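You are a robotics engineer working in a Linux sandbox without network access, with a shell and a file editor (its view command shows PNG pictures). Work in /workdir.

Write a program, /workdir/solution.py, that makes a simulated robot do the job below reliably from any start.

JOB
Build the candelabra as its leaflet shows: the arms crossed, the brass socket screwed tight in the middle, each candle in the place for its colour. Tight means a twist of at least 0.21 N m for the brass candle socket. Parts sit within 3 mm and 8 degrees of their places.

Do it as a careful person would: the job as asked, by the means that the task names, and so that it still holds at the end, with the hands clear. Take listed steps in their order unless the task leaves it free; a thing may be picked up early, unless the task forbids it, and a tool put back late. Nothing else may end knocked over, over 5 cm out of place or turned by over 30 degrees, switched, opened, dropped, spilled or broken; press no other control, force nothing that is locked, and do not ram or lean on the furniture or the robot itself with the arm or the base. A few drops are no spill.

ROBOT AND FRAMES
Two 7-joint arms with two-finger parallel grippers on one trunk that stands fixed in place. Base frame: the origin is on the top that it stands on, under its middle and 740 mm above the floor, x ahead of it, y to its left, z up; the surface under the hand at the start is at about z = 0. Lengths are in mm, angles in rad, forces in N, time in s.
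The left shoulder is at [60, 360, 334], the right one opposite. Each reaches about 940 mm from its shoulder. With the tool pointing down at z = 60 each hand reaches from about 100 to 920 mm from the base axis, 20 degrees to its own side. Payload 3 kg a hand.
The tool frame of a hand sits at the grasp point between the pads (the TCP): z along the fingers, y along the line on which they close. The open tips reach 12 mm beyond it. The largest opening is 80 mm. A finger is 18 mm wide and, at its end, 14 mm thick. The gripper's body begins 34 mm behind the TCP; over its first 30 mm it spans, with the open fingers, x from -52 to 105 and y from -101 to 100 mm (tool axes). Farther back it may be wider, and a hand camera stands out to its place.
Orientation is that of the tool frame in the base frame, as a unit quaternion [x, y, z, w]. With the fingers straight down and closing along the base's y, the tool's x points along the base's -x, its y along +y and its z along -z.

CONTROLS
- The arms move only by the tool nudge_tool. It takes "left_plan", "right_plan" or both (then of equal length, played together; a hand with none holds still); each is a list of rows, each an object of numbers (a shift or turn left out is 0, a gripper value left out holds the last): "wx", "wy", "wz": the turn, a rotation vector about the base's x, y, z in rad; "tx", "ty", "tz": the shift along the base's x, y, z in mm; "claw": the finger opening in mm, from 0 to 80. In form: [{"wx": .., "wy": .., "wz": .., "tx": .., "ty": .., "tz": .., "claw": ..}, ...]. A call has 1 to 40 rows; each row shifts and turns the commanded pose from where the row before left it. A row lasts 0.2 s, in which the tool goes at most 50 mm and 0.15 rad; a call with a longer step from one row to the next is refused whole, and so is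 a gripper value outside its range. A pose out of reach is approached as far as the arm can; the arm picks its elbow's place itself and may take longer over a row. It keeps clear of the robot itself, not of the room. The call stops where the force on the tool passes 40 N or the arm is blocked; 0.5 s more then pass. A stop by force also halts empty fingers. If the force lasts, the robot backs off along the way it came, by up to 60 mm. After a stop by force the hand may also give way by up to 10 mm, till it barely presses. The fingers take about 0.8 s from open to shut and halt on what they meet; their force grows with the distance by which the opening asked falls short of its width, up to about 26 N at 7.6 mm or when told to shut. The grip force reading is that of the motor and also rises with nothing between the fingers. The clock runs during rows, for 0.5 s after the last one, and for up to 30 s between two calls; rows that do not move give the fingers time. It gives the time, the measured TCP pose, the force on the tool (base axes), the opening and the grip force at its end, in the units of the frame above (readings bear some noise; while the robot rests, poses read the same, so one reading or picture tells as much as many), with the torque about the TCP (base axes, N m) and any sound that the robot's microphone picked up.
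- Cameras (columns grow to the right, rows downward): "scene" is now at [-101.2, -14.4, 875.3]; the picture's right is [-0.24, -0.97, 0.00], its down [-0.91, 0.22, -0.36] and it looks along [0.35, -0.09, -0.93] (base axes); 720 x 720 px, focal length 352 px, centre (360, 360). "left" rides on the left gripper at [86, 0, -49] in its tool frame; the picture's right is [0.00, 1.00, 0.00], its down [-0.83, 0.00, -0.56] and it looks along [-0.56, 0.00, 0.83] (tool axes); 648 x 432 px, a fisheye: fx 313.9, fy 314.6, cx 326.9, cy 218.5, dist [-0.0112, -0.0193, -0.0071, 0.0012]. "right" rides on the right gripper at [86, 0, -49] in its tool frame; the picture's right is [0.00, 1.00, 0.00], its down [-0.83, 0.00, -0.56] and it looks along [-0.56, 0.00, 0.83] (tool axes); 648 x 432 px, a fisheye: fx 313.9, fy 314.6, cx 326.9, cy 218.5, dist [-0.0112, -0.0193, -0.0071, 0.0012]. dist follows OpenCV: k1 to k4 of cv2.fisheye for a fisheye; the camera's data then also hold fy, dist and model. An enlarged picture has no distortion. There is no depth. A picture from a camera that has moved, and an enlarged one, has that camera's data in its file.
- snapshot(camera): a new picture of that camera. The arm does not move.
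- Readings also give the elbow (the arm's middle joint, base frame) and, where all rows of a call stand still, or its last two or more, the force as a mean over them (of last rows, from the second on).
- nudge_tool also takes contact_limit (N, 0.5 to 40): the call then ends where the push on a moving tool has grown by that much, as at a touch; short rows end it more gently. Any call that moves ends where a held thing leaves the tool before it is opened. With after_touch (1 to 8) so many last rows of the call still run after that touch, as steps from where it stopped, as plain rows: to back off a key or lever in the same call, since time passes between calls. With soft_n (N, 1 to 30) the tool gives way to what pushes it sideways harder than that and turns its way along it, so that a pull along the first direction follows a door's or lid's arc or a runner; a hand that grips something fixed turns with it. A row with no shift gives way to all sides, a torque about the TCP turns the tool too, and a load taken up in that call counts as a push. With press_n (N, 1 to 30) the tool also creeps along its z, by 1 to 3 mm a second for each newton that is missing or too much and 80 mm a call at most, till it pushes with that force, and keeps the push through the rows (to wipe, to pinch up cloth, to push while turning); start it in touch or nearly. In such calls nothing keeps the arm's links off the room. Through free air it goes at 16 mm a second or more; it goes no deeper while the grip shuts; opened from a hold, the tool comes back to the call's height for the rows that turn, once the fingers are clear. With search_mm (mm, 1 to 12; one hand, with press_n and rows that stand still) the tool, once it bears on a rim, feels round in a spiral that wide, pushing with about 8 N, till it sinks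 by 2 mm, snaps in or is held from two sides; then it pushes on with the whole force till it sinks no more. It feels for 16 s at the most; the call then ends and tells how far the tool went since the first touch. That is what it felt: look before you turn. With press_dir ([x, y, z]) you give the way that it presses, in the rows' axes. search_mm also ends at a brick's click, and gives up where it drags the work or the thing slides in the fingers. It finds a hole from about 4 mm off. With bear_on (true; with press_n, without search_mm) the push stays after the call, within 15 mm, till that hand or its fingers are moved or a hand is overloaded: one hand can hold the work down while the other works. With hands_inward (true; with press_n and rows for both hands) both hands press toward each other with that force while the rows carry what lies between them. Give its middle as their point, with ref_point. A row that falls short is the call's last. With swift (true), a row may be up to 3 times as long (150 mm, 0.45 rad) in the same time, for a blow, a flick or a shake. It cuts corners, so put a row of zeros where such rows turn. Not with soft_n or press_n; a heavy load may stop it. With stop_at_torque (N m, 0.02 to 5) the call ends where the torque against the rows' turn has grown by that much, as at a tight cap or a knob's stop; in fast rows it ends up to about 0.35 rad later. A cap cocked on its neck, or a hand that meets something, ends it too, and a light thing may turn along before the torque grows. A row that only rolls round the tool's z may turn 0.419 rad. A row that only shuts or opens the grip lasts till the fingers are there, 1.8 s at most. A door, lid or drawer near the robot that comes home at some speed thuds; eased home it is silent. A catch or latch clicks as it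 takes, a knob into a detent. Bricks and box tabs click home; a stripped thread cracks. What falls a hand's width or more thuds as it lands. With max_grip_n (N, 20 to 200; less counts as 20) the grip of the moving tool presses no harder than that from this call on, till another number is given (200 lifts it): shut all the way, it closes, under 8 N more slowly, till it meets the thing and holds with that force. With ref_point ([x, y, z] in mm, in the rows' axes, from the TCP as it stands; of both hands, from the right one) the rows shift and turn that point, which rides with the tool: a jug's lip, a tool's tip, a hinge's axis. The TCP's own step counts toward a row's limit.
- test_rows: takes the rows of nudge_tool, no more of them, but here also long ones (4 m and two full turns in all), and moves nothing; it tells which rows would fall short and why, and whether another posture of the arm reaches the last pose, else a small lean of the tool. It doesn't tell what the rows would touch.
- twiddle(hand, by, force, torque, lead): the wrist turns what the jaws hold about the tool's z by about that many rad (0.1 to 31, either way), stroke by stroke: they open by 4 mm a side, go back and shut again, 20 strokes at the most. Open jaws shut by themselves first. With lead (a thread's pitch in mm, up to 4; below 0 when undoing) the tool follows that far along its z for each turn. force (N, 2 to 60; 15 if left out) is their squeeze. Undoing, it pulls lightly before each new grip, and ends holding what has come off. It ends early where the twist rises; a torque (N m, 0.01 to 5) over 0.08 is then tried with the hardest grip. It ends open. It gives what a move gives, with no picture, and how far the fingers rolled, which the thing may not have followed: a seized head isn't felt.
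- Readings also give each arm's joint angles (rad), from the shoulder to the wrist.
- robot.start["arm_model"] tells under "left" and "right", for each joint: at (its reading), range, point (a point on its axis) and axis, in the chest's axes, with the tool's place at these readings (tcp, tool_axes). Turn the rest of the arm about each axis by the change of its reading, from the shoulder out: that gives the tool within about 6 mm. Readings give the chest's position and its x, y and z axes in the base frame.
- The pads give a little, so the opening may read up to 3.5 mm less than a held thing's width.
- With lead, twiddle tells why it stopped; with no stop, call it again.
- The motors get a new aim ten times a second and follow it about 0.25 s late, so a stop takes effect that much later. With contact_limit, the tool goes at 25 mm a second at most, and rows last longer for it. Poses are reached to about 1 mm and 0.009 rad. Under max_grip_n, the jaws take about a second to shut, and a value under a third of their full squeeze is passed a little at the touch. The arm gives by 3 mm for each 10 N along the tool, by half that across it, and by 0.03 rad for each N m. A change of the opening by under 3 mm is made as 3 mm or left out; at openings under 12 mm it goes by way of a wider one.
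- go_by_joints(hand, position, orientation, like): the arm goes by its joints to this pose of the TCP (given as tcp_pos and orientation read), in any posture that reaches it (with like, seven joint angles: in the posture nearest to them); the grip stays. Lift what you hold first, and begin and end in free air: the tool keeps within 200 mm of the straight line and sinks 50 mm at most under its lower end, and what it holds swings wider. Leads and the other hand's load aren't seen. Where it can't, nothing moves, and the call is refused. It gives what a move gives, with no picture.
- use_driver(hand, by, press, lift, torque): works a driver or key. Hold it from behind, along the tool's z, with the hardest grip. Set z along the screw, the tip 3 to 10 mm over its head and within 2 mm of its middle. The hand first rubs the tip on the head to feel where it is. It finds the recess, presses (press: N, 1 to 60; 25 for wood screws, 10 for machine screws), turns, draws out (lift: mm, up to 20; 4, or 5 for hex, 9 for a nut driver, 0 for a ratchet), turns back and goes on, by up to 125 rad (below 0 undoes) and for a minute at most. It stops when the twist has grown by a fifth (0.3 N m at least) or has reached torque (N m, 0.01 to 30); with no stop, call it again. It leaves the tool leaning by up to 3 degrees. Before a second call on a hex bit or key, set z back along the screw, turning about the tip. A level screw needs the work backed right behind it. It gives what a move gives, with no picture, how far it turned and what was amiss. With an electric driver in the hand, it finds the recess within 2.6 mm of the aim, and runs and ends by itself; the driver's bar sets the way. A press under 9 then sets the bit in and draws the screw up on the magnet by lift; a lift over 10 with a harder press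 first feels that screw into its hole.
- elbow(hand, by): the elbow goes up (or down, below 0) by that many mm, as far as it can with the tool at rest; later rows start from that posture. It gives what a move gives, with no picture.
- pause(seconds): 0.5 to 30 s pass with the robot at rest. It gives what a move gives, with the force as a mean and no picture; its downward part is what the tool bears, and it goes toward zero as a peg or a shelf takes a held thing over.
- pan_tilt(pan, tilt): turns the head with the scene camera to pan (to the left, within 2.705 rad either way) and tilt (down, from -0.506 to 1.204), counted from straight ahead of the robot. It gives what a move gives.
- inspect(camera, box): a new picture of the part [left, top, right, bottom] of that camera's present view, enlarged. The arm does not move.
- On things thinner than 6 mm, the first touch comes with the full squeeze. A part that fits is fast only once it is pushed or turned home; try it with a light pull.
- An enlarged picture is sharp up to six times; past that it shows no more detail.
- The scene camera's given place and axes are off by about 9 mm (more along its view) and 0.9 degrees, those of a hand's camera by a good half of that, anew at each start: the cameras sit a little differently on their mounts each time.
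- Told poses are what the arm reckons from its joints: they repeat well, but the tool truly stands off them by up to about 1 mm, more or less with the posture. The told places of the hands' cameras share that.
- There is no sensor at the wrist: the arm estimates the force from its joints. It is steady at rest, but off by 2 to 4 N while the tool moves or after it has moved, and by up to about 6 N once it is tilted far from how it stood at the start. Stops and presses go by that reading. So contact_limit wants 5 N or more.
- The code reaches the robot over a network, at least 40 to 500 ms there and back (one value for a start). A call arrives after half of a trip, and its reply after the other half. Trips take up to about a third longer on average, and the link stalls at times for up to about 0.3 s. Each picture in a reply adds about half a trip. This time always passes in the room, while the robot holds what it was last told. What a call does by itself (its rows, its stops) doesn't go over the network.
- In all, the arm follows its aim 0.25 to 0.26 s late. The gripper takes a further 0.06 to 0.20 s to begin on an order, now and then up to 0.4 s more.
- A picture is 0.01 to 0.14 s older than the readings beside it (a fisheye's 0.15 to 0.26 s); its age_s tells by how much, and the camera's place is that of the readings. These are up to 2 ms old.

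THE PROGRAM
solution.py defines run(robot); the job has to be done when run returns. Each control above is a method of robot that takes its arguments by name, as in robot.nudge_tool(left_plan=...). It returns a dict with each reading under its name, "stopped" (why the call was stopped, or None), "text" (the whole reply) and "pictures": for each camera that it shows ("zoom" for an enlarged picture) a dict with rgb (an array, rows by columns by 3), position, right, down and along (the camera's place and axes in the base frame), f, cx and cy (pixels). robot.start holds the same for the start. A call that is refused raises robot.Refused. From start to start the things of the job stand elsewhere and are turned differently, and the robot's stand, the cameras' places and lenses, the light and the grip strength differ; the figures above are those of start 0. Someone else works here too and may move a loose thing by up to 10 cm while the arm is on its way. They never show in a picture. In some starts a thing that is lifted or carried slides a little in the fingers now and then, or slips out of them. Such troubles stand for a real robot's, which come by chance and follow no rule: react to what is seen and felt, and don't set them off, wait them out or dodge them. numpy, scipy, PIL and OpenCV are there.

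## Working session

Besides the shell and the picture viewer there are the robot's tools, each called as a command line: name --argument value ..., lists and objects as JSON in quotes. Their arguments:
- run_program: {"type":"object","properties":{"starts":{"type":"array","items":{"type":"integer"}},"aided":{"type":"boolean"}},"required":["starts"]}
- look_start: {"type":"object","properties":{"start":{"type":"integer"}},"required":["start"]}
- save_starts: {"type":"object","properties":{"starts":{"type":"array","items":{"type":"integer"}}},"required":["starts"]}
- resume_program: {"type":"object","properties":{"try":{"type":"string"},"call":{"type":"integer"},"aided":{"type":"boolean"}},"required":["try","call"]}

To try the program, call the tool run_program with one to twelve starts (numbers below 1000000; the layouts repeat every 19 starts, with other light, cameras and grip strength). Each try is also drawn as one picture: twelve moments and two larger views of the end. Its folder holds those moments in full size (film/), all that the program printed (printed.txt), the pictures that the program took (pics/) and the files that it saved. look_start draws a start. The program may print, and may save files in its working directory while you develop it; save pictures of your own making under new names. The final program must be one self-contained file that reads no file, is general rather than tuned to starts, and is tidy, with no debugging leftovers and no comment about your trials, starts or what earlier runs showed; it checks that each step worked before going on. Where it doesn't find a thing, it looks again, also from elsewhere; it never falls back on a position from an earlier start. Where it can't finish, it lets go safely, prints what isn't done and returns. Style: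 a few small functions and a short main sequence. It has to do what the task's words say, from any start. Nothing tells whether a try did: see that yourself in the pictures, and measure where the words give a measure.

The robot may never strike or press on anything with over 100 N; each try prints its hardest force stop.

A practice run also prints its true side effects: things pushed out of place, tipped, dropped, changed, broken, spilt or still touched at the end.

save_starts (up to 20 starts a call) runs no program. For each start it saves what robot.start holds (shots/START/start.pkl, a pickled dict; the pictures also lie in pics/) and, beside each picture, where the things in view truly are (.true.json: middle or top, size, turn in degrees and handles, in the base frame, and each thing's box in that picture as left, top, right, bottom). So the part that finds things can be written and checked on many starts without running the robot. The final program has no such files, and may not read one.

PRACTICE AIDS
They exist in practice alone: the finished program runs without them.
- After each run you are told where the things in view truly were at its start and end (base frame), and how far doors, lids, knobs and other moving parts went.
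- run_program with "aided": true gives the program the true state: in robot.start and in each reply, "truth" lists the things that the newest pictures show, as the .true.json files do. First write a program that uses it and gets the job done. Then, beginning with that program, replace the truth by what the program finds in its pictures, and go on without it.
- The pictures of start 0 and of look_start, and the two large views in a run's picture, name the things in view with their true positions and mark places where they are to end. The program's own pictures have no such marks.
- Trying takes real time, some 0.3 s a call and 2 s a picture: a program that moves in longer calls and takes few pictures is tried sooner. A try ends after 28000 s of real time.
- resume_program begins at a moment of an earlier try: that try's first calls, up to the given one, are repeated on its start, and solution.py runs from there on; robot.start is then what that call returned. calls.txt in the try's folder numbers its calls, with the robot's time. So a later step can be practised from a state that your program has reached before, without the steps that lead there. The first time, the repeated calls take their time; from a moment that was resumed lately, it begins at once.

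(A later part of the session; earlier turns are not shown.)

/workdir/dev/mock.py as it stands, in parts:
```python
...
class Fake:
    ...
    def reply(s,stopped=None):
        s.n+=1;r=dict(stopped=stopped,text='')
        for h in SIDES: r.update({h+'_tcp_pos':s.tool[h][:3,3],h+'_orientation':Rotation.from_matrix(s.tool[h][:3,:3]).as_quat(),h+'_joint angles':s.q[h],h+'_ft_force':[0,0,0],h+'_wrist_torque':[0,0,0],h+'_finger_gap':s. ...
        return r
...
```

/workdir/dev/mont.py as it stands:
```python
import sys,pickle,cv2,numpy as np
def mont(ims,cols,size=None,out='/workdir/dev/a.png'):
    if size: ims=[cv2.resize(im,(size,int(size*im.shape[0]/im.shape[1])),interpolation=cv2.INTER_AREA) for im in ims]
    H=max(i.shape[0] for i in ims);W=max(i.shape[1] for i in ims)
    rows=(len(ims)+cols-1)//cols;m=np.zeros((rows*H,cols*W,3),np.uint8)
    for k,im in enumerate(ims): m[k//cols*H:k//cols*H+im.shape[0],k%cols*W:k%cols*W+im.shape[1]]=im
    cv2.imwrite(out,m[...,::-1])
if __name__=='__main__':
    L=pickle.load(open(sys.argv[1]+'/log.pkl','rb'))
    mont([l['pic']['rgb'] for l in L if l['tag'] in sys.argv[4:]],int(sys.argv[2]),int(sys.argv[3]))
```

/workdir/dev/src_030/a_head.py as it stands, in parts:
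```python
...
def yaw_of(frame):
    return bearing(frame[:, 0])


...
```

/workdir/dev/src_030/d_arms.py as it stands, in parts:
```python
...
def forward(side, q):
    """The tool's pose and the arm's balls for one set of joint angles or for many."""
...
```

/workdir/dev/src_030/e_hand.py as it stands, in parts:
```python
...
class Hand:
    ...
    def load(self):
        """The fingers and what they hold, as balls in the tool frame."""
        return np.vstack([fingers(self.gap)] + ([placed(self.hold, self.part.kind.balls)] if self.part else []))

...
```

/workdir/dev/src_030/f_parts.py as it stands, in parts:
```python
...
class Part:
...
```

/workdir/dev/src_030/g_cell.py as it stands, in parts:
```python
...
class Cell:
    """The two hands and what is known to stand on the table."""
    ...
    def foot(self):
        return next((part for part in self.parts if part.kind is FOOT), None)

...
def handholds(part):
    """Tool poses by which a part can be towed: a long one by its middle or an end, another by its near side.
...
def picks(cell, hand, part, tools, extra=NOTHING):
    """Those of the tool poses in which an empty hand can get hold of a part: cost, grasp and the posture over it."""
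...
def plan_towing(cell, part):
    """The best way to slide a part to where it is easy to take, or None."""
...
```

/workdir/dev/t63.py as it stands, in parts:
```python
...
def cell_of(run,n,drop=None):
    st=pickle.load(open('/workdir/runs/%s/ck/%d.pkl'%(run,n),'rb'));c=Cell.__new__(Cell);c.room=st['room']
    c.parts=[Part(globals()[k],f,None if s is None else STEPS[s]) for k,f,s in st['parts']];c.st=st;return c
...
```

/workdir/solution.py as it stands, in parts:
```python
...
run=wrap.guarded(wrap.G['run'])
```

```bash
cd /workdir/dev; cat ev w; cat wrap.py; cat inject.py; cat load.py
```

```text
#!/bin/bash
r=$1; shift
for k in "$@"; do echo "== $k"; grep -E "INJECT|PRINT|SLIDE|TOPPLE|LUMP|SET_ASIDE|Error" /workdir/runs/${r}_start$k/log.txt | awk '/INJECT|PRINT/{on=1} on' | grep -v "injected" | sed 's/  */ /g; s/\[ /[/g; s/^ \?\([0-9]*\) [0-9.]*|/\1/; s/PRINT Setback: /! /; s/\.[0-9]*\([] ]\)/\1/g; s/ yaw [-0-9.]*//; s/ lean 0.000//; s/SET_ASIDE/aside/; s/INJECT way/DROP/; s/ cost [0-9]*//' | cut -c1-70; done
#!/bin/bash
# w run from to [width] : very compact log
awk -v a=${2:-0} -v b=${3:-99999} '$1+0>=a && $1+0<=b' /workdir/runs/$1/log.txt | grep -v "blob\|tint\|candles_in" | sed 's/ T \[[^]]*\]//; s/  */ /g; s/\[ /[/g; s/ \]/]/g; s/position=//; s/contact_limit/cl/; s/rows=[0-9]* //; s/ -\?0\. -\?0\. -\?0\.\]/]/; s/by=\[0 0 0 0 0 0\] //; s/stopped in row/row/; s/^ \?\([0-9]*\) [0-9.]*|/\1/; s/nudge //; s/ yaw -\?0.000//; s/ lean 0.000//; s/ pic [0-9]*//; s/,//g; s/go_by_joints/go/; s/ (left hand)//; s/ (right hand)//' | cut -c1-${4:-170}
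"""development wrapper: loads src/, logs calls and fits"""
import glob,time,pickle,os,traceback,numpy as np,cv2
np.set_printoptions(suppress=True,precision=2,linewidth=220)
G={'__name__':'sol'}
import sys,types
mod=types.ModuleType('sol');sys.modules['sol']=mod;G=mod.__dict__
for f in sorted(glob.glob('/workdir/src/*.py')): exec(compile(open(f).read(),f,'exec'),G)
S=types.SimpleNamespace(n=0,t=0,out=None,t0=time.time(),views=0,fits=[])
def say(*a):
    if S.out is None: S.out=open('log.txt','w')
    print('%4d %6.1f|'%(S.n,S.t),*a,file=S.out,flush=True)
class Robot:
    def __init__(s,robot): s.r=robot;s.start=robot.start;s.Refused=robot.Refused
    def __getattr__(s,name):
        def call(**k):
            if S.t>S.cap: raise Capped()
            side=k.get('hand') or next((h for h in('left','right') if h+'_plan' in k),None) or getattr(s,'last')
            s.__dict__['last']=side
            d={a:(np.round(b,2).tolist() if isinstance(b,(list,float)) else b) for a,b in k.items() if not a.endswith('_plan') and a not in('hand','orientation','like')}
            if side and side+'_plan' in k:
                P=k[side+'_plan'];d['rows']=len(P);d['by']=np.array([sum(r.get(c,0) for r in P) for c in('tx','ty','tz','wx','wy','wz')])
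                if any('claw' in r for r in P): d['claw']=[round(r['claw'],1) for r in P if 'claw' in r][-1]
            try: r=getattr(s.r,name)(**k)
            except s.r.Refused as e: S.n+=1;say(name,side,d,'REFUSED',e);raise
            S.n+=1;S.t=r.get('time',S.t)
            for p in (r.get('pictures') or {}).values(): p['n']=S.n
            extra=[l for l in r['text'].split('\n') if l and not l.startswith(('left_','right_','chest','head','time','left joints allow','right joints allow'))]
            if name=='test_rows':
                if 'no clear posture' in r['text']: say('oracle no',side[0],d['by'])
                return r
            extra=[l for l in extra if not (r['stopped'] and l in str(r['stopped']))]
            if name in('inspect','snapshot') or name=='pause' and k['seconds']<1: return r
            if 'time' in r and side: say(name[:5],side[0],' '.join('%s=%s'%kv for kv in d.items()),'->',r[side+'_tcp_pos'],'F',r[side+'_ft_force'],'T',r[side+'_wrist_torque'],'gap',r[side+'_finger_gap'],r[side+'_finger_force'],
                ('q %s'%np.array(r[side+'_joint angles'])) if name in('go_by_joints','twiddle') else '',('STOPPED '+str(r['stopped']).replace('the force on the tool changed by as much as was asked; the commanded pose now lies on the row\'s line, as far along as the tool got','contact')) if r['stopped'] else '',' / '.join(extra))
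            else: say(name,side,d,' / '.join(extra)[:300])
            return r
        return call
    last=None
V=G['View'];init=V.__init__
def vinit(s,p,m): init(s,p,m);s.n=p.get('n',0);s.picture=p
V.__init__=vinit
def draw(view,shape,frame,name):
    im=view.rgb.copy()
    for u in G['model_edges'](shape,frame,view)[2]: cv2.circle(im,(int(u[0]*16),int(u[1]*16)),20,(0,255,0),-1,cv2.LINE_AA,4)
    cv2.putText(im,'%d %s'%(view.n,name),(5,28),0,.9,(255,255,0),2);os.makedirs('ov',exist_ok=True);S.views+=1
    cv2.imwrite('ov/%04d_%d.jpg'%(view.n,S.views),im[...,::-1])
def describe(T): return '%s yaw %.3f lean %.3f'%(T[:3,3],G['yaw_of'](T),G['lean_of'](T))
def keep(tag,view,**k):
    p={a:b for a,b in view.picture.items() if a!='rgb'};p['jpg']=cv2.imencode('.jpg',view.rgb,[1,95,cv2.IMWRITE_JPEG_SAMPLING_FACTOR,cv2.IMWRITE_JPEG_SAMPLING_FACTOR_444])[1]
    with open('log.pkl','ab') as f: pickle.dump(dict(tag=tag,pic=p,frame=view.frame,cover=view.cover,**k),f)
class Capped(Exception): pass
S.cap=2200;S.setbacks=0
def guarded(main):
    def run(robot):
        try: main(Robot(robot))
        except Exception: say(traceback.format_exc());print(traceback.format_exc()[-150:])
        finally: print('sim %d setbacks %d'%(S.t,S.setbacks));say('real',round(time.time()-S.t0),'cpu',round(time.process_time()))
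    return run
def trace():
    fit0,refine0=G['fit'],G['refine'];depth=[0]
    names={id(v.shape):k for k,v in G.items() if isinstance(v,G['Kind'])}
    def caller():
        f=sys._getframe(2)
        while f.f_code.co_name in('measure','<listcomp>','<genexpr>'): f=f.f_back
        return f.f_code.co_name
    def fit(shape,frames,view,*a,**k):
        depth[0]+=1;T,s=fit0(shape,frames,view,*a,**k);depth[0]-=1;c=caller();name=names.get(id(shape),'peg');S.best=max(S.best,s) if c=='identify' else 0
        if c not in QUIET:
            say('   fit',c,name,'pic',view.n,describe(T),'moved',T[:3,3]-frames[0][:3,3],'seen %.2f'%s);draw(view,shape,T,'%s %s %.2f'%(c,name,s));keep(c,view,name=name,T=T,guess=frames[0],seen=s)
        return T,s
    def refine(shape,frame,views,*a,**k):
        T,s=refine0(shape,frame,views,*a,**k)
        if not depth[0]:
            c=caller();name=names.get(id(shape),'peg')
            if c not in QUIET: say('   refine',c,name,describe(T),'moved',T[:3,3]-frame[:3,3],'seen %.2f'%s);draw(views[-1],shape,T,'%s %s %.2f'%(c,name,s));keep(c+'_near',views[-1],name=name,T=T,guess=frame,seen=s)
        return T,s
    G['fit'],G['refine']=fit,refine
QUIET={'identify'}
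def _identify(cell,hand,overview,blob,kinds,hidden,f=G['identify']):
    p=f(cell,hand,overview,blob,kinds,hidden)
    say('   blob',overview.on_level(G['box_centre'](blob),15)[:2],hidden,p and (p.kind.name,describe(p.frame),'%.2f'%S.best));S.best=0;return p
G['identify']=_identify;S.best=0
import builtins
def _print(*a):
    say('PRINT',*a)
    if a[0].startswith('Setback'): S.setbacks+=1
    else: builtins.print(' '.join(map(str,a))[:110])
G['print']=_print
trace()

def checkpoint(cell,tag=''):
    os.makedirs('ck',exist_ok=True);names={v:k for k,v in G.items() if isinstance(v,G['Kind'])}
    st=dict(n=S.n,tag=tag,room=cell.room,parts=[(names[p.kind],p.frame,G['STEPS'].index(p.seat) if p.seat else None) for p in cell.parts if p.kind in names],
      hands=[dict(mount=h.mount,aim=h.aim,lens=h.lens,camera=h.camera,hold=h.hold,part=None if h.part is None else cell.parts.index(h.part)) for h in cell.hands])
    for h in st['hands']: h['lens']={**h['lens'],'rgb':np.broadcast_to(np.uint8(0),(432,648,3))[:,:,:0].copy()}
    pickle.dump(st,open('ck/%d.pkl'%S.n,'wb'));say('CHECKPOINT',S.n,tag)
def restore(robot,run,n):
    st=pickle.load(open(glob.glob('/workdir/runs/%s*/ck/%d.pkl'%(run,n))[0],'rb'));S.n=st['n']
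    start=dict(robot.start)
    if 'left_tcp_pos' not in start: start=robot.r.pause(seconds=.5);S.n+=1
    robot.start={**start,'pictures':{s:h['lens'] for s,h in zip(G['SIDES'],st['hands'])}}
    cell=G['Cell'](robot);cell.room=st['room'];cell.parts=[G['Part'](G[k],f,None if s is None else G['STEPS'][s]) for k,f,s in st['parts']]
    for h,d in zip(cell.hands,st['hands']):
        h.__dict__.update(d);h.part=None if d['part'] is None else cell.parts[d['part']]
    return cell

def traced(name,text):
    f=G[name]
    def g(*a,**k):
        say(name.upper(),text(*a,**k));return f(*a,**k)
    G[name]=g
traced('fill',lambda cell,seat:'%d %s'%(G['STEPS'].index(seat),seat.kind.name))
traced('slide',lambda cell,m,o:'%s %s cost %.1f at %s -> %s'%(m.hand.side,m.part.kind.name,m.cost,m.part.frame[:2,3],m.goal[:3,3]));traced('topple',lambda cell,part:part.kind.name)
def _rc(cell,f=G['recover']):
    checkpoint(cell,'recover');f(cell)
G['recover']=_rc
traced('screw',lambda *a:'');traced('recover',lambda *a:'');traced('withdraw',lambda *a:'')
traced('set_aside',lambda cell,part,*a:'%s %s'%(part.kind.name,describe(part.frame)))
traced('take',lambda cell,m:'%s %s cost %.1f at %s -> %s'%(m.hand.side,m.part.kind.name,m.cost,m.part.frame[:2,3],m.goal[:3,3]))
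def _mr(cell,f=G['make_room']):
    if not cell.site_ready: checkpoint(cell,'surveyed')
    f(cell)
G['make_room']=_mr
def _re(cell,foot,f=G['rehearse']):
    c=f(cell,foot);say('   rehearse',describe(foot),'%.2f'%c);return c
G['rehearse']=_re
def _lump(cell,f=G['lumps']):
    pts=f(cell);say('LUMP',[(len(p),*p.mean(0).astype(int).tolist()) for p in pts[:4]]);checkpoint(cell,'lump')
    pickle.dump([dict(pic={**{a:b for a,b in v.picture.items() if a!='rgb'},'jpg':cv2.imencode('.png',v.rgb)[1]},frame=v.frame,cover=v.cover) for v in cell.views],open('ck/views%d.pk'%S.n,'wb'));return pts
G['lumps']=_lump
"""practice only: lets parts fall on purpose to exercise the recovery"""
import numpy as np,wrap
from wrap import say,G
def install(K,p=.25,first=0,tries=6,span=(.15,.95),lift=.4,special=False):
    rng=np.random.default_rng(K);take0=G['take'];state=dict(step=0,n=0)
    fill0=G['fill'];pose,about,raised=G['pose'],G['about'],G['raised']
    def fill(cell,seat):
        state['step']=G['STEPS'].index(seat)
        if special and state['step']>8: raise wrap.Capped()
        return fill0(cell,seat)
    G['fill']=fill
    def drop(hand,part,how):
        hand.part=None;hand.jaws(part.opening());say('INJECT',how,part.kind.name,hand.tool[:3,3]);raise G['Setback']('injected')
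    def flip(cell,part):
        ways={h:G['holds'](cell,h,part,G['TILTS']) for h in cell.hands}
        for spot in G['free_spots'](cell,part,cell.things(part)):
            goals=[G['rolled'](pose(spot+(0,0,68),about(0,1.9)@about(2,sp)),y) for y in G['HEADINGS'] for sp in G['HEADINGS']]
            m=G['cheapest'](cell,[m for h in cell.hands for m in G['moves'](part,ways[h],goals,G['table_reach'](cell,h,part))])
            if m:
                take0(cell,m);tool=m.goal@m.grasp;G['travel'](cell,m.hand,m.put,raised(tool,50));m.hand.glide(tool,10);drop(m.hand,part,'flip')
        say('INJECT no flip')
    def take(cell,move):
        hand=move.hand;part=move.part
        if hand.part or cell.setbacks or part.kind is G['FOOT'] or state['step']<first: return take0(cell,move)
        if special:
            if part.kind is G['PAN'] and state['step']>=5: flip(cell,part)
            if False and part.kind in G['ARMS'] and state['step']>0:
                G['seize'](cell,move);hand.glide(raised(hand.aim,95),12);hand.hover=hand.aim[2,3]+1
                hand.glide(hand.aim@pose(axes=about(0,rng.choice([-1,1])*1.15)),rest=2)
                hand.part=None;hand.jaws(50);say('INJECT roll',part.kind.name);hand.glide(hand.aim@pose((0,0,-20)));hand.glide(raised(part.frame@move.grasp,120));raise G['Setback']('injected')
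            return take0(cell,move)
        if rng.random()>p: return take0(cell,move)
        if rng.random()<lift:
            G['seize'](cell,move);hand.glide(raised(hand.aim,33),12)
            if part.kind not in G['CANDLES']: hand.glide(hand.aim@pose(axes=about(1,rng.uniform(-.45,.45))))
            drop(hand,part,'lift')
        take0(cell,move);way=G['find_way'](cell,hand,move.put)
        u=rng.uniform(*span)*(len(way)-1);n=int(u);q=way[n]+(u-n)*(way[n+1]-way[n]);hand.hover=0
        for i in range(n): hand.swing(way[i],way[i+1])
        hand.swing(way[n],q);a=G['forward'](hand.side,q)[0]
        d=G['difference'](a,G['forward'](hand.side,q+.05*(way[n+1]-q))[0])*20
        d*=min(1,50/max(np.linalg.norm(d[:3]),1),.3/max(np.linalg.norm(d[3:]),.01))/3
        hand.part=None;rows=[G['row'](d) for _ in range(3)];rows[0]['claw']=float(part.opening());hand.nudge(rows);hand.aim=hand.tool
        say('INJECT way',part.kind.name,hand.tool[:3,3]);raise G['Setback']('injected')
    G['take']=take
    def persist(cell,step,*arguments):
        cell.setbacks,cell.failed,cell.tried=0,[],[]
        for attempt in range(tries):
            try:
                if attempt: G['recover'](cell)
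                return step(cell,*arguments)
            except cell.troubles as s: G['print']('Setback:',s)
        raise G['Setback']('gave up')
    G['persist']=persist
import glob,sys,pickle,numpy as np,cv2,types
sys.path.insert(0,'/workdir/dev')
from mont import mont
np.set_printoptions(suppress=True,precision=2,linewidth=170)
for f in sorted(glob.glob('/workdir/src/*.py')): exec(compile(open(f).read(),f,'exec'),globals())
def overlay(view,items,size=None,crop=None):
    im=view.rgb.copy()
    for (shape,frame),col in zip(items,[(0,255,0),(255,0,255),(255,255,0),(0,255,255)]*9):
        for u in model_edges(shape,frame,view)[2]: cv2.circle(im,(int(u[0]*16),int(u[1]*16)),24,col,-1,cv2.LINE_AA,4)
    return im
def mountof(m): return pose(m[:3],turn(m[3:]))
def log(run):
    L=[];f=open('/workdir/runs/%s/log.pkl'%run,'rb')
    while f.peek(1): L.append(pickle.load(f))
    if isinstance(L[0],list): L=L[0]
    for l in L:
        l['pic']['rgb']=cv2.imdecode(l['pic']['jpg'],1);v=View(l['pic'],np.eye(4));l['mount']=inv(v.told)@l['frame'];l['view']=View(l['pic'],l['mount'])
    return L
```

```bash
cd /workdir/dev; ./ev 030 20 | cut -c1-220 | tail -60
```

```text
== 20
188 INJECT lift drip pan [77 73 51]
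216 aside drip pan [72 71 0 ]
236 aside brass socket [532 467 15 ] lean 1.571
255 aside brass socket [549 360 15 ] lean 1.571
329 DROP long arm [323 513 167]
341 aside long arm [322 533 0 ]
365 aside long arm [322 533 0 ]
656 DROP drip pan [337 -17 172]
785 DROP silver socket [390 112 316 ]
814 aside silver socket [157 302 0 ]
831 ! the left arm did not get through
834 ! the left arm did not get through
837 ! the left arm did not get through
840 ! the left arm did not get through
842 ! the left arm did not get through
844 ! the left arm did not get through
846 ! the left arm did not get through
846 PRINT Not done (gave up): silver socket, silver socket, silver soc
846 aside silver socket [156 302 0]
```

```bash
cd /workdir/dev; ./w 030_start20 812 870 260
```

```text
814 SET_ASIDE silver socket [157.17 302.14 0.]
818 TAKE left silver socket cost 7.7 at [157.17 302.14] -> [490. 300. 0.]
819 l claw=43.5 -> [356.5 220.5 369.6] F [-0.5 -0.1 0.8] gap 43.7 0.1 
820 go left {'position': [159.42 300.84 77.49]} REFUSED it found no way there; nothing moved
821 go_by l [295.28 238.84 188.31] -> [294.9 239.0 187.7] F [0.2 0.4 -0.5] gap 43.7 0.1 q [0.47 -0.15 0.02 2.65 -0.01 1.35 0.01] 
822 go left {'position': [159.42 300.84 77.49]} REFUSED it found no way there; nothing moved
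823 l by=[-135.85 62. -110.82 0.16 0.31 -0.04] -> [161.6 299.5 78.8] F [2.3 1.7 0.7] gap 43.7 0.0 
825 fit locate SILVER_SOCKET [156.48 302.07 0.87] moved [-0.68 -0.07 0.87] seen 0.80
826 l by=[-0.68 -0.07 -27.13] -> [161.2 299.5 52.1] F [2.5 0.8 -0.7] gap 43.7 0.0 
827 l cl=10 by=[0. 0. -22.] -> [161.4 299.8 29.6] F [2.2 1.9 -0.4] gap 43.7 0.1 
828 l claw=0.0 -> [161.4 299.8 29.6] F [2.0 1.6 -0.4] gap 27.0 39.1 
829 l by=[0. 0. 45.] -> [161.4 299.8 29.6] F [2.0 1.7 -0.4] gap 27.0 39.4 left hand out of reach approached as far as the arm can: row 1 (row 1: the arm would meet the robot's body; short by 11.0 mm and 0.0 rad)
830 go left {'position': [160.95 300.02 79.57]} REFUSED it found no way there; nothing moved
831 l by=[-0.45 0.22 49.97] -> [161.4 299.8 29.6] F [2.0 1.7 -0.4] gap 27.0 39.0 left hand out of reach approached as far as the arm can: row 1 (row 1: the arm would meet the robot's body; short by 25.0 mm and 0.0 rad)
831 PRINT Setback: the left arm did not get through
831 RECOVER 
831 CHECKPOINT 831 recover
833 go left {'position': [160.95 300.02 79.57]} REFUSED it found no way there; nothing moved
834 l by=[-0.45 0.22 49.97] -> [161.4 299.8 29.6] F [2.0 1.8 -0.5] gap 27.0 38.9 left hand out of reach approached as far as the arm can: row 1 (row 1: the arm would meet the robot's body; short by 25.0 mm and 0.0 rad)
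834 PRINT Setback: the left arm did not get through
834 RECOVER 
834 CHECKPOINT 834 recover
836 go left {'position': [160.95 300.02 79.57]} REFUSED it found no way there; nothing moved
837 l by=[-0.45 0.22 49.97] -> [161.4 299.8 29.6] F [2.1 1.9 -0.5] gap 27.0 39.1 left hand out of reach approached as far as the arm can: row 1 (row 1: the arm would meet the robot's body; short by 25.0 mm and 0.0 rad)
837 PRINT Setback: the left arm did not get through
837 RECOVER 
837 CHECKPOINT 837 recover
839 go left {'position': [160.95 300.02 79.57]} REFUSED it found no way there; nothing moved
840 l by=[-0.45 0.22 49.97] -> [161.5 299.8 29.6] F [2.2 1.8 -0.5] gap 27.0 38.4 left hand out of reach approached as far as the arm can: row 1 (row 1: the arm would meet the robot's body; short by 25.0 mm and 0.0 rad)
840 PRINT Setback: the left arm did not get through
840 RECOVER 
840 CHECKPOINT 840 recover
841 go left {'position': [160.95 300.02 79.57]} REFUSED it found no way there; nothing moved
842 l by=[-0.55 0.22 49.97] -> [161.5 299.8 29.6] F [2.1 1.9 -0.4] gap 27.0 39.1 left hand out of reach approached as far as the arm can: row 1 (row 1: the arm would meet the robot's body; short by 25.0 mm and 0.0 rad)
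842 PRINT Setback: the left arm did not get through
842 RECOVER 
842 CHECKPOINT 842 recover
843 go left {'position': [160.95 300.02 79.57]} REFUSED it found no way there; nothing moved
844 l by=[-0.55 0.22 49.97] -> [161.5 299.8 29.6] F [2.1 1.9 -0.5] gap 27.0 38.9 left hand out of reach approached as far as the arm can: row 1 (row 1: the arm would meet the robot's body; short by 25.0 mm and 0.0 rad)
844 PRINT Setback: the left arm did not get through
844 RECOVER 
844 CHECKPOINT 844 recover
845 go left {'position': [160.95 300.02 79.57]} REFUSED it found no way there; nothing moved
846 l by=[-0.55 0.22 49.97] -> [161.5 299.8 29.6] F [2.2 1.8 -0.5] gap 27.0 38.9 left hand out of reach approached as far as the arm can: row 1 (row 1: the arm would meet the robot's body; short by 25.0 mm and 0.0 rad)
846 PRINT Setback: the left arm did not get through
846 PRINT Not done (gave up): silver socket silver socket silver socket silver socket red candle cream candle cream candle orange candle orange candle
846 WITHDRAW 
846 SET_ASIDE silver socket [156.48 302.07 0.87]
848 TAKE left silver socket cost 3.5 at [156.48 302.07] -> [490. 300. 0.]
849 go_by l [160.95 300.02 209.57] -> [160.7 300.4 209.5] F [3.1 0.7 -1.6] gap 27.0 38.8 q [0.71 -0.36 -0.2 2.9 -0.04 1.65 0.06] 
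850 go_by l [493.47 304.16 78.73] -> [494.0 303.9 78.5] F [2.2 1.6 -1.9] gap 27.0 39.2 q [-0.05 0.62 -0.07 1.99 0.6 1.5 0.29] 
851 l by=[0. 0. -38.] -> [493.5 303.7 40.4] F [3.2 0.0 -2.5] gap 27.0 38.9 
852 l cl=8 by=[0. 0. -13.] -> [493.7 303.9 29.4] F [1.8 0.8 -0.1] gap 27.0 38.8 STOPPED row 6: contact 
853 l claw=39.5 -> [493.7 303.9 29.3] F [2.0 0.7 -0.4] gap 40.0 0.0 
854 l by=[0. 0. 49.33] -> [494.0 303.9 77.9] F [1.6 3.6 -1.7] gap 40.0 0.0 
855 go_by l [494.0 304.37 128.03] -> [493.7 304.7 127.7] F [2.7 1.0 -1.6] gap 40.0 0.1 q [-0.11 0.51 -0.01 2.02 0.56 1.55 0.35] 
856 go_by l [370.72 794.5 584.69] -> [370.8 794.1 584.7] F [0.8 -0.5 6.0] gap 40.0 0.1 q [-0.93 -0.5 -0.02 2.35 -0.02 0.3 0.01] 
856 real 1669 cpu 107
```

```bash
cd /workdir/dev; ./ev 030 22 25 23 29 21 31 | cut -c1-100
```

```text
== 22
183 DROP long arm [389 39 272]
195 aside long arm [421 58 14 ] lean 1.571
195 TOPPLE long arm
199 SLIDE right long arm at [421 58] -> [445 24 14 ]
228 aside drip pan [107 -232 0 ]
252 aside brass socket [388 386 15 ] lean 1.571
279 aside brass socket [403 -105 15 ] lean 1.571
297 aside silver socket [212 -296 0 ]
403 ! the short arm is not where it was
528 DROP brass socket [320 -1 158 ]
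683 ! the drip pan slipped out of the fingers
794 DROP drip pan [522 -95 147]
877 DROP silver socket [303 84 210]
890 aside silver socket [348 -52 13] lean 1.571
907 aside silver socket [390 -159 13] lean 1.571
971 DROP silver socket [295 -34 193]
1049 DROP silver socket [318 38 161]
1081 aside silver socket [298 2 13] lean 1.571
1081 aside silver socket [298 2 13] lean 1.571
1081 ! no way to bring the silver socket to its place
1095 aside silver socket [298 1 13] lean 1.571
1095 aside silver socket [298 1 13] lean 1.571
1095 ! no way to bring the silver socket to its place
1117 aside silver socket [298 1 13] lean 1.571
1117 aside silver socket [298 1 13] lean 1.571
1117 ! no way to bring the silver socket to its place
1132 aside silver socket [298 1 13] lean 1.571
1132 aside silver socket [298 1 13] lean 1.571
1132 ! no way to bring the silver socket to its place
1179 aside silver socket [298 1 13] lean 1.571
1179 aside silver socket [298 1 13] lean 1.571
1179 ! no way to bring the silver socket to its place
1198 aside silver socket [298 1 13] lean 1.571
1198 aside silver socket [298 1 13] lean 1.571
1198 ! no way to bring the silver socket to its place
1211 aside silver socket [298 1 13] lean 1.571
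1211 aside silver socket [298 1 13] lean 1.571
1211 ! no way to bring the silver socket to its place
1211 PRINT Not done (gave up): silver socket, red candle, cream candle
== 25
178 ! the brass socket is not where it was
242 aside brass socket [600 -35 15 ] lean 1.571
246 SLIDE right brass socket at [600 -35] -> [530 34 15 ]
274 aside brass socket [534 24 15 ] lean 1.571
291 aside brass socket [530 336 15 ] lean 1.571
305 ! the brass socket slipped out of the fingers
324 aside brass socket [560 318 15 ] lean 1.571
341 aside brass socket [493 389 15 ] lean 1.571
408 DROP long arm [268 -88 221]
534 DROP round bead [299 -85 219]
584 DROP short arm [541 -130 168 ]
705 INJECT lift brass socket [490 399 62 ]
719 aside brass socket [461 404 15 ] lean 1.571
735 ! the brass socket slipped out of the fingers
748 aside brass socket [550 393 15 ] lean 1.571
914 DROP drip pan [284 -232 122]
982 ! the drip pan slipped out of the fingers
1010 aside drip pan [339 -197 0 ]
1072 ! the drip pan slipped out of the fingers
1103 ! the drip pan slipped out of the fingers
1153 DROP silver socket [375 -55 168]
1166 aside silver socket [400 -89 0 ]
1211 aside silver socket [410 -412 0 ]
1247 DROP silver socket [265 -186 193]
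1297 aside silver socket [60 449 13] lean 1.571
1301 SLIDE left silver socket at [60 449] -> [200 449 13]
1305 ! the silver socket is not where it was
1331 aside silver socket [279 -184 13] lean 1.571
1331 aside silver socket [332 -636 0 ]
1375 aside silver socket [393 -56 0 ]
1391 DROP silver socket [506 -51 79]
1439 aside silver socket [60 449 13] lean 1.571
1443 SLIDE left silver socket at [60 449] -> [200 449 13]
1447 ! the silver socket is not where it was
1485 aside silver socket [279 -184 13] lean 1.571
1485 ! no way to bring the silver socket to its place
1534 aside silver socket [59 449 13] lean 1.571
1538 SLIDE left silver socket at [59 449] -> [199 449 13]
1542 ! the silver socket is not where it was
1568 aside silver socket [279 -184 13] lean 1.571
1568 aside silver socket [279 -184 13] lean 1.571
1568 ! no way to bring the silver socket to its place
1610 aside silver socket [279 -184 13] lean 1.571
1610 aside silver socket [279 -184 13] lean 1.571
1610 ! no way to bring the silver socket to its place
1680 aside silver socket [61 449 13] lean 1.571
1684 SLIDE left silver socket at [61 449] -> [201 449 13]
1687 ! the silver socket is not where it was
1714 aside silver socket [279 -185 13] lean 1.571
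1714 aside silver socket [279 -185 13] lean 1.571
1714 ! no way to bring the silver socket to its place
1755 aside silver socket [279 -184 13] lean 1.571
1755 aside silver socket [279 -184 13] lean 1.571
1755 ! no way to bring the silver socket to its place
1823 aside silver socket [59 449 13] lean 1.571
1827 SLIDE left silver socket at [59 449] -> [199 449 13]
1830 ! the silver socket is not where it was
1830 PRINT Not done (gave up): silver socket, red candle, cream candle
== 23
285 INJECT lift short arm [320 297 47]
506 DROP drip pan [407 -171 108]
560 aside drip pan [202 -548 0 ]
606 aside drip pan [279 -382 0 ]
639 DROP drip pan [445 359 218]
760 LUMP [(192, 470, 336, 72)]
760 aside stray part [470 336 13 ]
760 ! could not find: drip pan
870 LUMP [(139, 480, 337, 70), (53, 447, 335, 77)]
870 aside stray part [480 337 18 ]
885 ! the stray part slipped out of the fingers
897 ! could not find the foot
906 ! could not find the foot
915 ! could not find the foot
924 ! could not find the foot
933 ! could not find the foot
933 PRINT Not done (gave up): drip pan, drip pan, silver socket, silve
== 29
40 ! the foot is not where it was
57 ! the foot is not where it was
76 ! the foot is not where it was
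93 ! the foot is not where it was
241 aside foot [195 -193 0 ]
264 aside drip pan [406 -173 0 ]
284 aside drip pan [91 -466 0 ]
288 SLIDE right drip pan at [91 -466] -> [231 -466 0 ]
302 aside brass socket [541 17 15 ] lean 1.571
315 ! the brass socket is not where it was
327 aside brass socket [539 69 15 ] lean 1.571
345 aside silver socket [319 -211 0 ]
403 INJECT lift long arm [255 130 48]
526 DROP brass collar [406 196 217]
557 aside brass collar [408 200 0 ]
573 aside brass collar [408 200 0 ]
592 aside brass collar [408 200 0 ]
610 aside brass collar [408 200 0 ]
610 aside brass collar [408 200 0 ]
610 ! no way to bring the brass collar to its place
644 aside brass collar [407 197 0 ]
644 aside brass collar [407 197 0 ]
644 ! no way to bring the brass collar to its place
657 aside brass collar [408 197 0 ]
657 aside brass collar [408 197 0 ]
657 ! no way to bring the brass collar to its place
772 LUMP [(160, 455, 69, 74), (78, 77, -740, 48)]
772 aside stray part [455 69 33 ]
788 ! could not find: orange candle
888 LUMP [(454, 347, 120, 45), (17, 431, 224, 30)]
888 aside stray part [347 120 -2 ]
904 ! could not find: orange candle
1005 LUMP [(435, 350, 120, 46)]
1005 aside stray part [350 120 -2 ]
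1021 ! could not find: orange candle
1125 LUMP [(468, 348, 120, 45)]
1125 aside stray part [348 120 -2 ]
1141 ! could not find: orange candle
1141 PRINT Not done (gave up): brass collar, drip pan, brass socket, d
== 21
131 ! the brass collar slipped out of the fingers
144 aside brass collar [192 465 12 ] lean 1.571
164 aside brass collar [567 405 12 ] lean 1.571
187 aside drip pan [372 -367 0 ]
201 ! the drip pan slipped out of the fingers
215 aside drip pan [372 -368 0 ]
232 aside brass socket [301 380 15 ] lean 1.571
258 aside brass socket [389 -218 15 ] lean 1.571
282 aside silver socket [544 61 0 ]
337 DROP long arm [221 165 110]
406 DROP round bead [447 113 181]
514 LUMP []
514 ! could not find: round bead
607 LUMP []
607 ! could not find: round bead
700 LUMP []
700 ! could not find: round bead
808 LUMP [(155, -35, 139, 68)]
808 ! could not find: round bead
897 LUMP [(159, -35, -138, 67)]
897 ! could not find: round bead
988 LUMP []
988 ! could not find: round bead
1085 LUMP []
1085 ! could not find: round bead
1085 PRINT Not done (gave up): round bead, short arm, brass collar, dr
== 31
264 DROP long bead [287 -212 133 ]
338 DROP long arm [328 249 118]
366 aside long arm [327 271 0 ]
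428 INJECT lift round bead [606 -8 50]
537 LUMP [(33, 673, -10, 10)]
537 aside stray part [673 -10 -2 ]
541 SLIDE right stray part at [673 -10] -> [603 -10 -2 ]
548 ! the fingers missed the stray part
648 LUMP []
648 ! could not find: round bead
744 LUMP []
744 ! could not find: round bead
857 LUMP [(164, -35, 142, 69)]
857 ! could not find: round bead
953 LUMP [(31, -37, -154, 62)]
953 ! could not find: round bead
1048 LUMP []
1048 ! could not find: round bead
1149 LUMP []
1149 ! could not find: round bead
1149 PRINT Not done (gave up): round bead, short arm, brass collar, dr
```

```bash
cd /workdir/runs; ls 030_start22 030_start22/film; ls -d 030*; ls 030_start22/ck; cat ../dev/mont.py
```

```text
030_start22:
calls.txt
ck
film
film.png
log.pkl
log.txt
ov
pics
printed.txt
solution.py

030_start22/film:
00_0s.png
01_51s.png
02_86s.png
03_153s.png
04_241s.png
05_378s.png
06_522s.png
07_720s.png
08_907s.png
09_1115s.png
10_1304s.png
11_1559s.png
030_start20
030_start21
030_start22
030_start23
030_start24
030_start25
030_start26
030_start27
030_start28
030_start29
030_start30
030_start31
1049.pkl
1081.pkl
1095.pkl
1117.pkl
1132.pkl
1179.pkl
1198.pkl
120.pkl
183.pkl
403.pkl
528.pkl
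683.pkl
794.pkl
877.pkl
971.pkl
import sys,pickle,cv2,numpy as np
def mont(ims,cols,size=None,out='/workdir/dev/a.png'):
    if size: ims=[cv2.resize(im,(size,int(size*im.shape[0]/im.shape[1])),interpolation=cv2.INTER_AREA) for im in ims]
    H=max(i.shape[0] for i in ims);W=max(i.shape[1] for i in ims)
    rows=(len(ims)+cols-1)//cols;m=np.zeros((rows*H,cols*W,3),np.uint8)
    for k,im in enumerate(ims): m[k//cols*H:k//cols*H+im.shape[0],k%cols*W:k%cols*W+im.shape[1]]=im
    cv2.imwrite(out,m[...,::-1])
if __name__=='__main__':
    L=pickle.load(open(sys.argv[1]+'/log.pkl','rb'))
    mont([l['pic']['rgb'] for l in L if l['tag'] in sys.argv[4:]],int(sys.argv[2]),int(sys.argv[3]))
```

```bash
cd /workdir/dev; python -c "
from mont import mont
import cv2,glob
ims=[cv2.imread(sorted(glob.glob('/workdir/runs/030_start%d/film/11_*'%k))[0])[...,::-1] for k in (22,25,29,21)]
print(ims[0].shape)
mont(ims,2,700)
"
```

```text
(400, 640, 3)
```

View /workdir/dev/a.png

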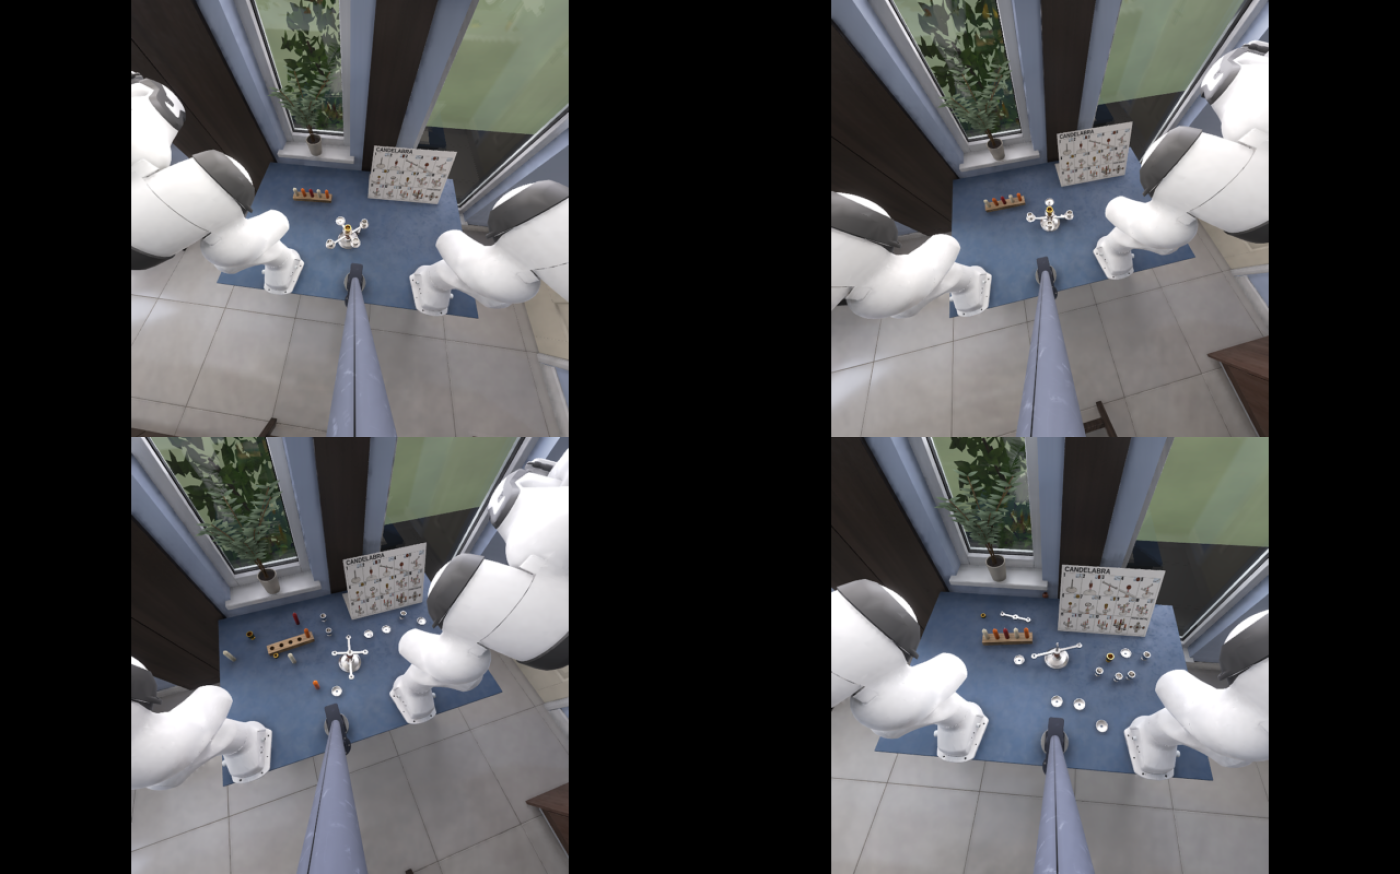

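```bash
cd /workdir/dev; cat mock.py; cat t94.py; cat ed.py; cat t90.py
```

```text
"""kinematic dry run: python mock.py run_dir ..."""
import glob,sys,pickle,numpy as np
np.set_printoptions(suppress=True,precision=2,linewidth=170)
for f in sorted(glob.glob('/workdir/src/*.py')): exec(compile(open(f).read(),f,'exec'),globals())
import time,json,builtins
class Refused(Exception): pass
CORE=np.vstack([chain((0,-77.3,-54),(0,77.3,-54),17,13),[(76.5,0,-68.4,18)],chain((-33.9,-7,-51.7),(-33.9,7,-51.7),10,2)])
class Fake:
    Refused=Refused
    def __init__(s,k):
        s.start=pickle.load(open('/workdir/shots/%d/start.pkl'%(k%19),'rb'));s.t=0;s.n=0;s.oracle=0;s.hits=[];s.turned=0
        s.q={h:np.array(s.start[h+'_joint angles']) for h in SIDES};s.gap={h:80. for h in SIDES}
        s.tool={h:pose(s.start[h+'_tcp_pos'],Rotation.from_quat(s.start[h+'_orientation']).as_matrix()) for h in SIDES}
    def reply(s,stopped=None):
        s.n+=1;r=dict(stopped=stopped,text='')
        for h in SIDES: r.update({h+'_tcp_pos':s.tool[h][:3,3],h+'_orientation':Rotation.from_matrix(s.tool[h][:3,:3]).as_quat(),h+'_joint angles':s.q[h],h+'_ft_force':[0,0,0],h+'_wrist_torque':[0,0,0],h+'_finger_gap':s.gap[h]})
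        return r
    def check(s,h,tool,q,what):
        c=s.cell;hand=next(x for x in c.hands if x.side==h)
        body=np.vstack([forward(h,q)[1],placed(tool,PALM)])
        g=clearance(body,np.vstack([TABLE,c.things(hand.part,c.handled),c.other(hand).body()]))
        if g<0: s.hits.append((s.n,what,round(float(g)),tool[:3,3].round(),[p.kind.name for p in c.parts if clearance(body,p.balls())<0],int(clearance(body[:,None],np.vstack([TABLE,c.things(hand.part,c.handled),c.other(hand).body()])).argmin())))
    def go_by_joints(s,hand,position,orientation,like):
        like=np.array(like)
        for q in np.linspace(s.q[hand],like,8): s.check(hand,forward(hand,q)[0],q,'joints')
        s.t+=1.8+abs(like-s.q[hand]).max()*.9;s.q[hand]=like;s.tool[hand]=pose(position,Rotation.from_quat(orientation).as_matrix());return s.reply()
    def nudge_tool(s,left_plan=None,right_plan=None,**k):
        h='left' if left_plan else 'right';T=s.tool[h];stop=None
        for r in left_plan or right_plan:
            d=np.array([r.get(c,0) for c in('tx','ty','tz','wx','wy','wz')]);assert norm(d[:3])<=50 and norm(d[3:])<=.15,d
            T=pose(T[:3,3]+d[:3],turn(d[3:])@T[:3,:3]);s.t+=.2
            if 'claw' in r: s.gap[h]=r['claw'] or s.gripped(h);s.t+=.7
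            if 'stop_at_torque' in k:
                s.turned-=d[5]
                if s.turned>25: stop='torque';break
        qs=inverse(h,T)
        if not len(qs): s.hits.append((s.n,'unreachable',0))
        else:
            q=posture(h,T,np.vstack([TABLE,TRUNK]),s.q[h])[0]
            if q is None or abs(q-s.q[h]).max()>1 and 'stop_at_torque' not in k and abs(yaw_of(T@inv(s.tool[h])))<.3: s.hits.append((s.n,'jump',s.q[h].round(2),None if q is None else q.round(2)));q=qs[abs(qs-s.q[h]).max(1).argmin()]
            s.q[h]=q
        s.tool[h]=T;s.check(h,T,s.q[h],'nudge');s.t+=1;return s.reply(stop)
    def gripped(s,h):
        p=s.cell.handled;return (p.kind.height if abs(p.frame[:3,2]@s.tool[h][:3,1])>.7 else p.kind.width)-1
    def pause(s,seconds): s.t+=seconds+.5;return s.reply()
    def test_rows(s,left_plan=None,right_plan=None):
        s.oracle+=1;s.t+=.3;h='left' if left_plan else 'right';r=(left_plan or right_plan)[0];d=np.array([r[c] for c in('tx','ty','tz','wx','wy','wz')])
        T=s.tool[h];T=pose(T[:3,3]+d[:3],turn(d[3:])@T[:3,:3]);B=placed(T,CORE);B=B[B[:,2]<330]
        bad=len(B) and (cdist(B[:,:2],[(63.2,353.7),(63.2,-353.7)])-B[:,3:]).min()<107.8
        return dict(text='no clear posture' if bad else '')
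def locate(cell,hand,part): pass
def measure_peg(cell,hand,seat,yaw): hand.robot.t+=6;return upright(cell.place(seat)[:3,3],yaw)
def sighted(hand,kind,place): return place
def orient(cell):
    if not next(lookouts(cell,cell.foot.middle()),None): raise Setback('no lookout')
def track_foot(cell):
    if not next(vantages(cell,cell.ready_first(),lambda hand:[cell.foot.frame[:3,3]]),None): raise Setback('no vantage')
def survey(cell,kinds): cell.parts+=[p for p in cell.all if p not in cell.parts]
def prepare(cell):
    r=cell.hands[0].robot;r.cell=cell;rise(cell);cell.room=ST['room'];cell.all=[Part(globals()[n],f) for n,f,s in ST['parts']];survey(cell,0)
    n=ST['room'][:,3].argmax();cell.room=np.vstack([TRUNK,ST['room'][n]+(8+7*OLD,0,0,0),ST['room'][n+1:]])
_sa=set_aside
def set_aside(cell,part,*a):
    was=part.frame[:2,3];ok=_sa(cell,part,*a);print('  aside',part.kind.name,was.round(),'->',part.frame[:2,3].round(),'lies' if part.lies() else '','' if ok else 'FAILED');return ok
_tr=travel
def travel(cell,hand,q,goal=None):
    try: _tr(cell,hand,q,goal)
    except Setback: print('  travel failed',sys._getframe(1).f_code.co_name,hand.side,hand.tool[:3,3],hand.joints,q);raise
_dr=slide
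def slide(cell,m,o): print("  drag",m.part.kind.name,m.part.frame[:2,3].round(),"->",m.goal[:2,3].round(),round(m.cost,1));_dr(cell,m,o);m.part.frame=m.goal;m.part.vetted=False
def tighten(hand): return .3 if hand.robot.turned>25 else 0
_re=rehearse
def rehearse(cell,foot):
    c=_re(cell,foot);print('  rehearse',foot[:2,3].round(),round(yaw_of(foot),2),round(c,2));return c
_po=put_on
def put_on(cell,move,seat): _po(cell,move,seat);LOG.append('%s%.1f'%(move.hand.side[0],move.cost))
_ps=plan_stroke
def plan_stroke(cell,socket):
    m=_ps(cell,socket);print('  stroke',m and (m.hand.side,round(difference(socket.frame,m.goal)[5],2),round(m.cost,1)));return m
if __name__=='__main__':
    for a in sys.argv[1:]:
        k=int(a.split('start')[1]);paths=sorted(glob.glob('/workdir/runs/%s/ck/*.pkl'%a),key=lambda p:int(p.split('/')[-1][:-4]))
        ST=pickle.load(open(paths[-1] if a.startswith('012') else paths[0],'rb'));LOG=[];OLD=a<'016'
        print('==',a);r=Fake(k);t=time.process_time();run(r)
        print('  ',' '.join(LOG));print('   sim %d s, calls %d, oracle %d, cpu %d s'%(r.t,r.n,r.oracle,time.process_time()-t),'hits',*[h for h in r.hits if h[1]!='jump'][:8],sep='\n      ')
import mock,rnd
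from mock import *
def persist(cell,step,*a):
    cell.setbacks,cell.failed,cell.tried=0,[],[]
    return step(cell,*a)
mock.persist=persist
mode=sys.argv[1]
if 't' in mode:
    def plan_sliding(cell, part, tools, goals):
        def direct(move):
            way = np.linspace(part.frame, move.goal, 7) @ move.grasp
            body = placed(way, np.vstack([PALM, fingers(part.opening())]))
            ok=abs(move.put - move.pick).max() < 0.7 and clearance(body, cell.things(part)).min() > 0
            return ok
        return cheapest(cell, filter(direct, [move for hand in cell.hands for move in moves(part, picks(cell, hand, part, tools), goals, table_reach(cell, hand, part))]))
    mock.plan_sliding=plan_sliding
if 's' in mode: mock.SKEWS=ALONG
for seed in map(int,sys.argv[2:]):
    mock.ST=rnd.layout(seed);mock.LOG=[];mock.OLD=0
    print('==',seed,mode);r=Fake(seed);t=time.process_time();run(r)
    print('   END %d placed %d sim %d s, cpu %d s'%(seed,len(mock.LOG),r.t,time.process_time()-t),'hits',*[h for h in r.hits if h[1]!='jump'][:4],sep='\n      ')
def sub(f,a,b):
    f='/workdir/src/'+f+'.py';s=open(f).read(); assert s.count(a)==1,(f,a,s.count(a)); open(f,'w').write(s.replace(a,b))
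def cut(f,a,b,new):
    f='/workdir/src/'+f+'.py';s=open(f).read(); i=s.index(a); j=s.index(b,i) if b else len(s); open(f,'w').write(s[:i]+new+s[j:])
from load import *
import json,os,time
run='/workdir/runs/029_start210/'
def pic(name):
    p=json.load(open(run+'pics/%s.json'%name));p['rgb']=cv2.imread(run+'pics/%s.png'%name)[...,::-1].copy();return p
print(pic('523_zoom').keys())
st=pickle.load(open(run+'ck/589.pkl','rb'))
cell=Cell.__new__(Cell);cell.room=st['room']
known=[Part(globals()[n],f,None if s is None else STEPS[s]) for n,f,s in st['parts']]
names=sorted([n[:-4] for n in os.listdir(run+'pics') if n.endswith('png')],key=lambda n:int(n.split('_')[0]))
names=[n for n in names if int(n.split('_')[0])>515]
ims=[]
for i,n in enumerate(names):
    if n.endswith('zoom'): continue
    zs=[]
    for z in names[i+1:]:
        if not z.endswith('zoom'): break
        zs.append(z)
    m=st['hands'][n.endswith('left')]['mount'];ov=View(pic(n),m)
    cell.parts=list(known)
    for blob in list(blobs(cell,ov,True)):
        c=box_centre(ov.on_level(blob,15))
        if norm(c[:2]-(270,530))>90: continue
        zz=[v for v in (View(pic(z),m) for z in zs) if norm(v.project(c)-np.array(v.rgb.shape[:2])/2)<60 and norm(v.eye-ov.eye)<3]
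        if not zz: continue
        hand=types.SimpleNamespace(look=lambda *a:zz[0]);t0=time.time()
        p=identify(cell,hand,ov,blob,cell.missing(),.7)
        print(n,c,p and (p.kind.name,p.frame[:3,3],round(np.degrees(yaw_of(p.frame))),round(lean_of(p.frame),2)),'%.1fs'%(time.time()-t0),flush=True)
        if p:
            ims.append(overlay(zz[0],[(p.kind.shape,p.frame)]));cell.parts.append(p)
            for b2 in blobs(cell,ov,True):
                c=box_centre(ov.on_level(b2,15))
                if norm(c[:2]-(270,530))<150:
                    q=identify(cell,hand,ov,b2,cell.missing(),.7);print('    then',c,q and (q.kind.name,q.frame[:3,3],round(np.degrees(yaw_of(q.frame))),round(lean_of(q.frame),2)))
    if len(ims)>3: break
mont(ims,4,400)
```

```bash
cd /workdir/dev; cat > ck.py <<'E'
"""cell from a checkpoint, with the fake robot"""
import mock,glob,pickle,time
from mock import *
def cell_at(run,n,add=()):
    k=int(run.split('start')[1]);st=pickle.load(open('/workdir/runs/%s/ck/%d.pkl'%(run,n),'rb'));r=Fake(k)
    for h in SIDES: r.q[h]=PARKED.copy();r.tool[h]=forward(h,PARKED)[0]
    r.start={**r.start,**r.reply()};cell=Cell(r);r.cell=cell;cell.room=st['room']
    cell.parts=[Part(getattr(mock,k),f,None if s is None else STEPS[s]) for k,f,s in st['parts']]
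    for h,d in zip(cell.hands,st['hands']): h.mount=d['mount']
    return cell
def nearest(cell,xy): return min([p for p in cell.parts if not p.seat],key=lambda p:norm(p.frame[:2,3]-xy))
def show(m):
    if not m: return None
    T=m.part.frame@m.grasp
    return '%s cost %.1f tool %s z %s -> %s'%(m.hand.side,m.cost,T[:3,3],T[:3,2],m.goal[:3,3])
E
cat > t100.py <<'E'
from ck import *
for run,n,xy in(('030_start22',1081,(298,1)),('030_start25',1485,(279,-184)),('030_start29',610,(408,200))):
    cell=cell_at(run,n);p=nearest(cell,xy);t=time.time()
    print(run,p.kind.name,p.frame[:3,3],p.frame[:3,2],'foot',cell.foot.frame[:2,3],round(yaw_of(cell.foot.frame),2),[(q.kind.name,q.frame[:2,3].round(),round(yaw_of(q.frame),2)) for q in cell.parts if q is not p and norm(q.frame[:2,3]-xy)<130 and (not q.seat or q.seat.arm)])
    print('  picks',[len(picks(cell,h,p,handholds(p))) for h in cell.hands])
    print('  ',show(plan_towing(cell,p)),'%.1fs'%(time.time()-t))
E
OMP_NUM_THREADS=1 python t100.py
```

```text
030_start22 silver socket [298.34   2.    13.75] [-0.96  0.27  0.  ] foot [219.19  60.78] 2.27 [('foot', array([219.,  61.]), np.float64(2.27)), ('drip pan', array([285., -15.]), np.float64(2.29)), ('silver socket', array([285., -15.]), np.float64(2.29)), ('drip pan', array([270., 106.]), np.float64(-2.42))]
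  picks [0, 0]
   None 1.8s
030_start25 silver socket [ 279.36 -184.7    13.75] [0.42 0.91 0.  ] foot [277.2  -83.67] 1.36 [('foot', array([277., -84.]), np.float64(1.36)), ('silver socket', array([ 260., -182.]), np.float64(1.4)), ('drip pan', array([ 260., -182.]), np.float64(1.4)), ('drip pan', array([ 343., -100.]), np.float64(2.9))]
  picks [0, 0]
   None 1.5s
030_start29 brass collar [408.21 200.32   0.  ] [0. 0. 1.] foot [ 267.58 -138.75] -0.26 [('rack', array([451., 115.]), np.float64(1.66))]
  picks [0, 0]
   None 7.6s
```

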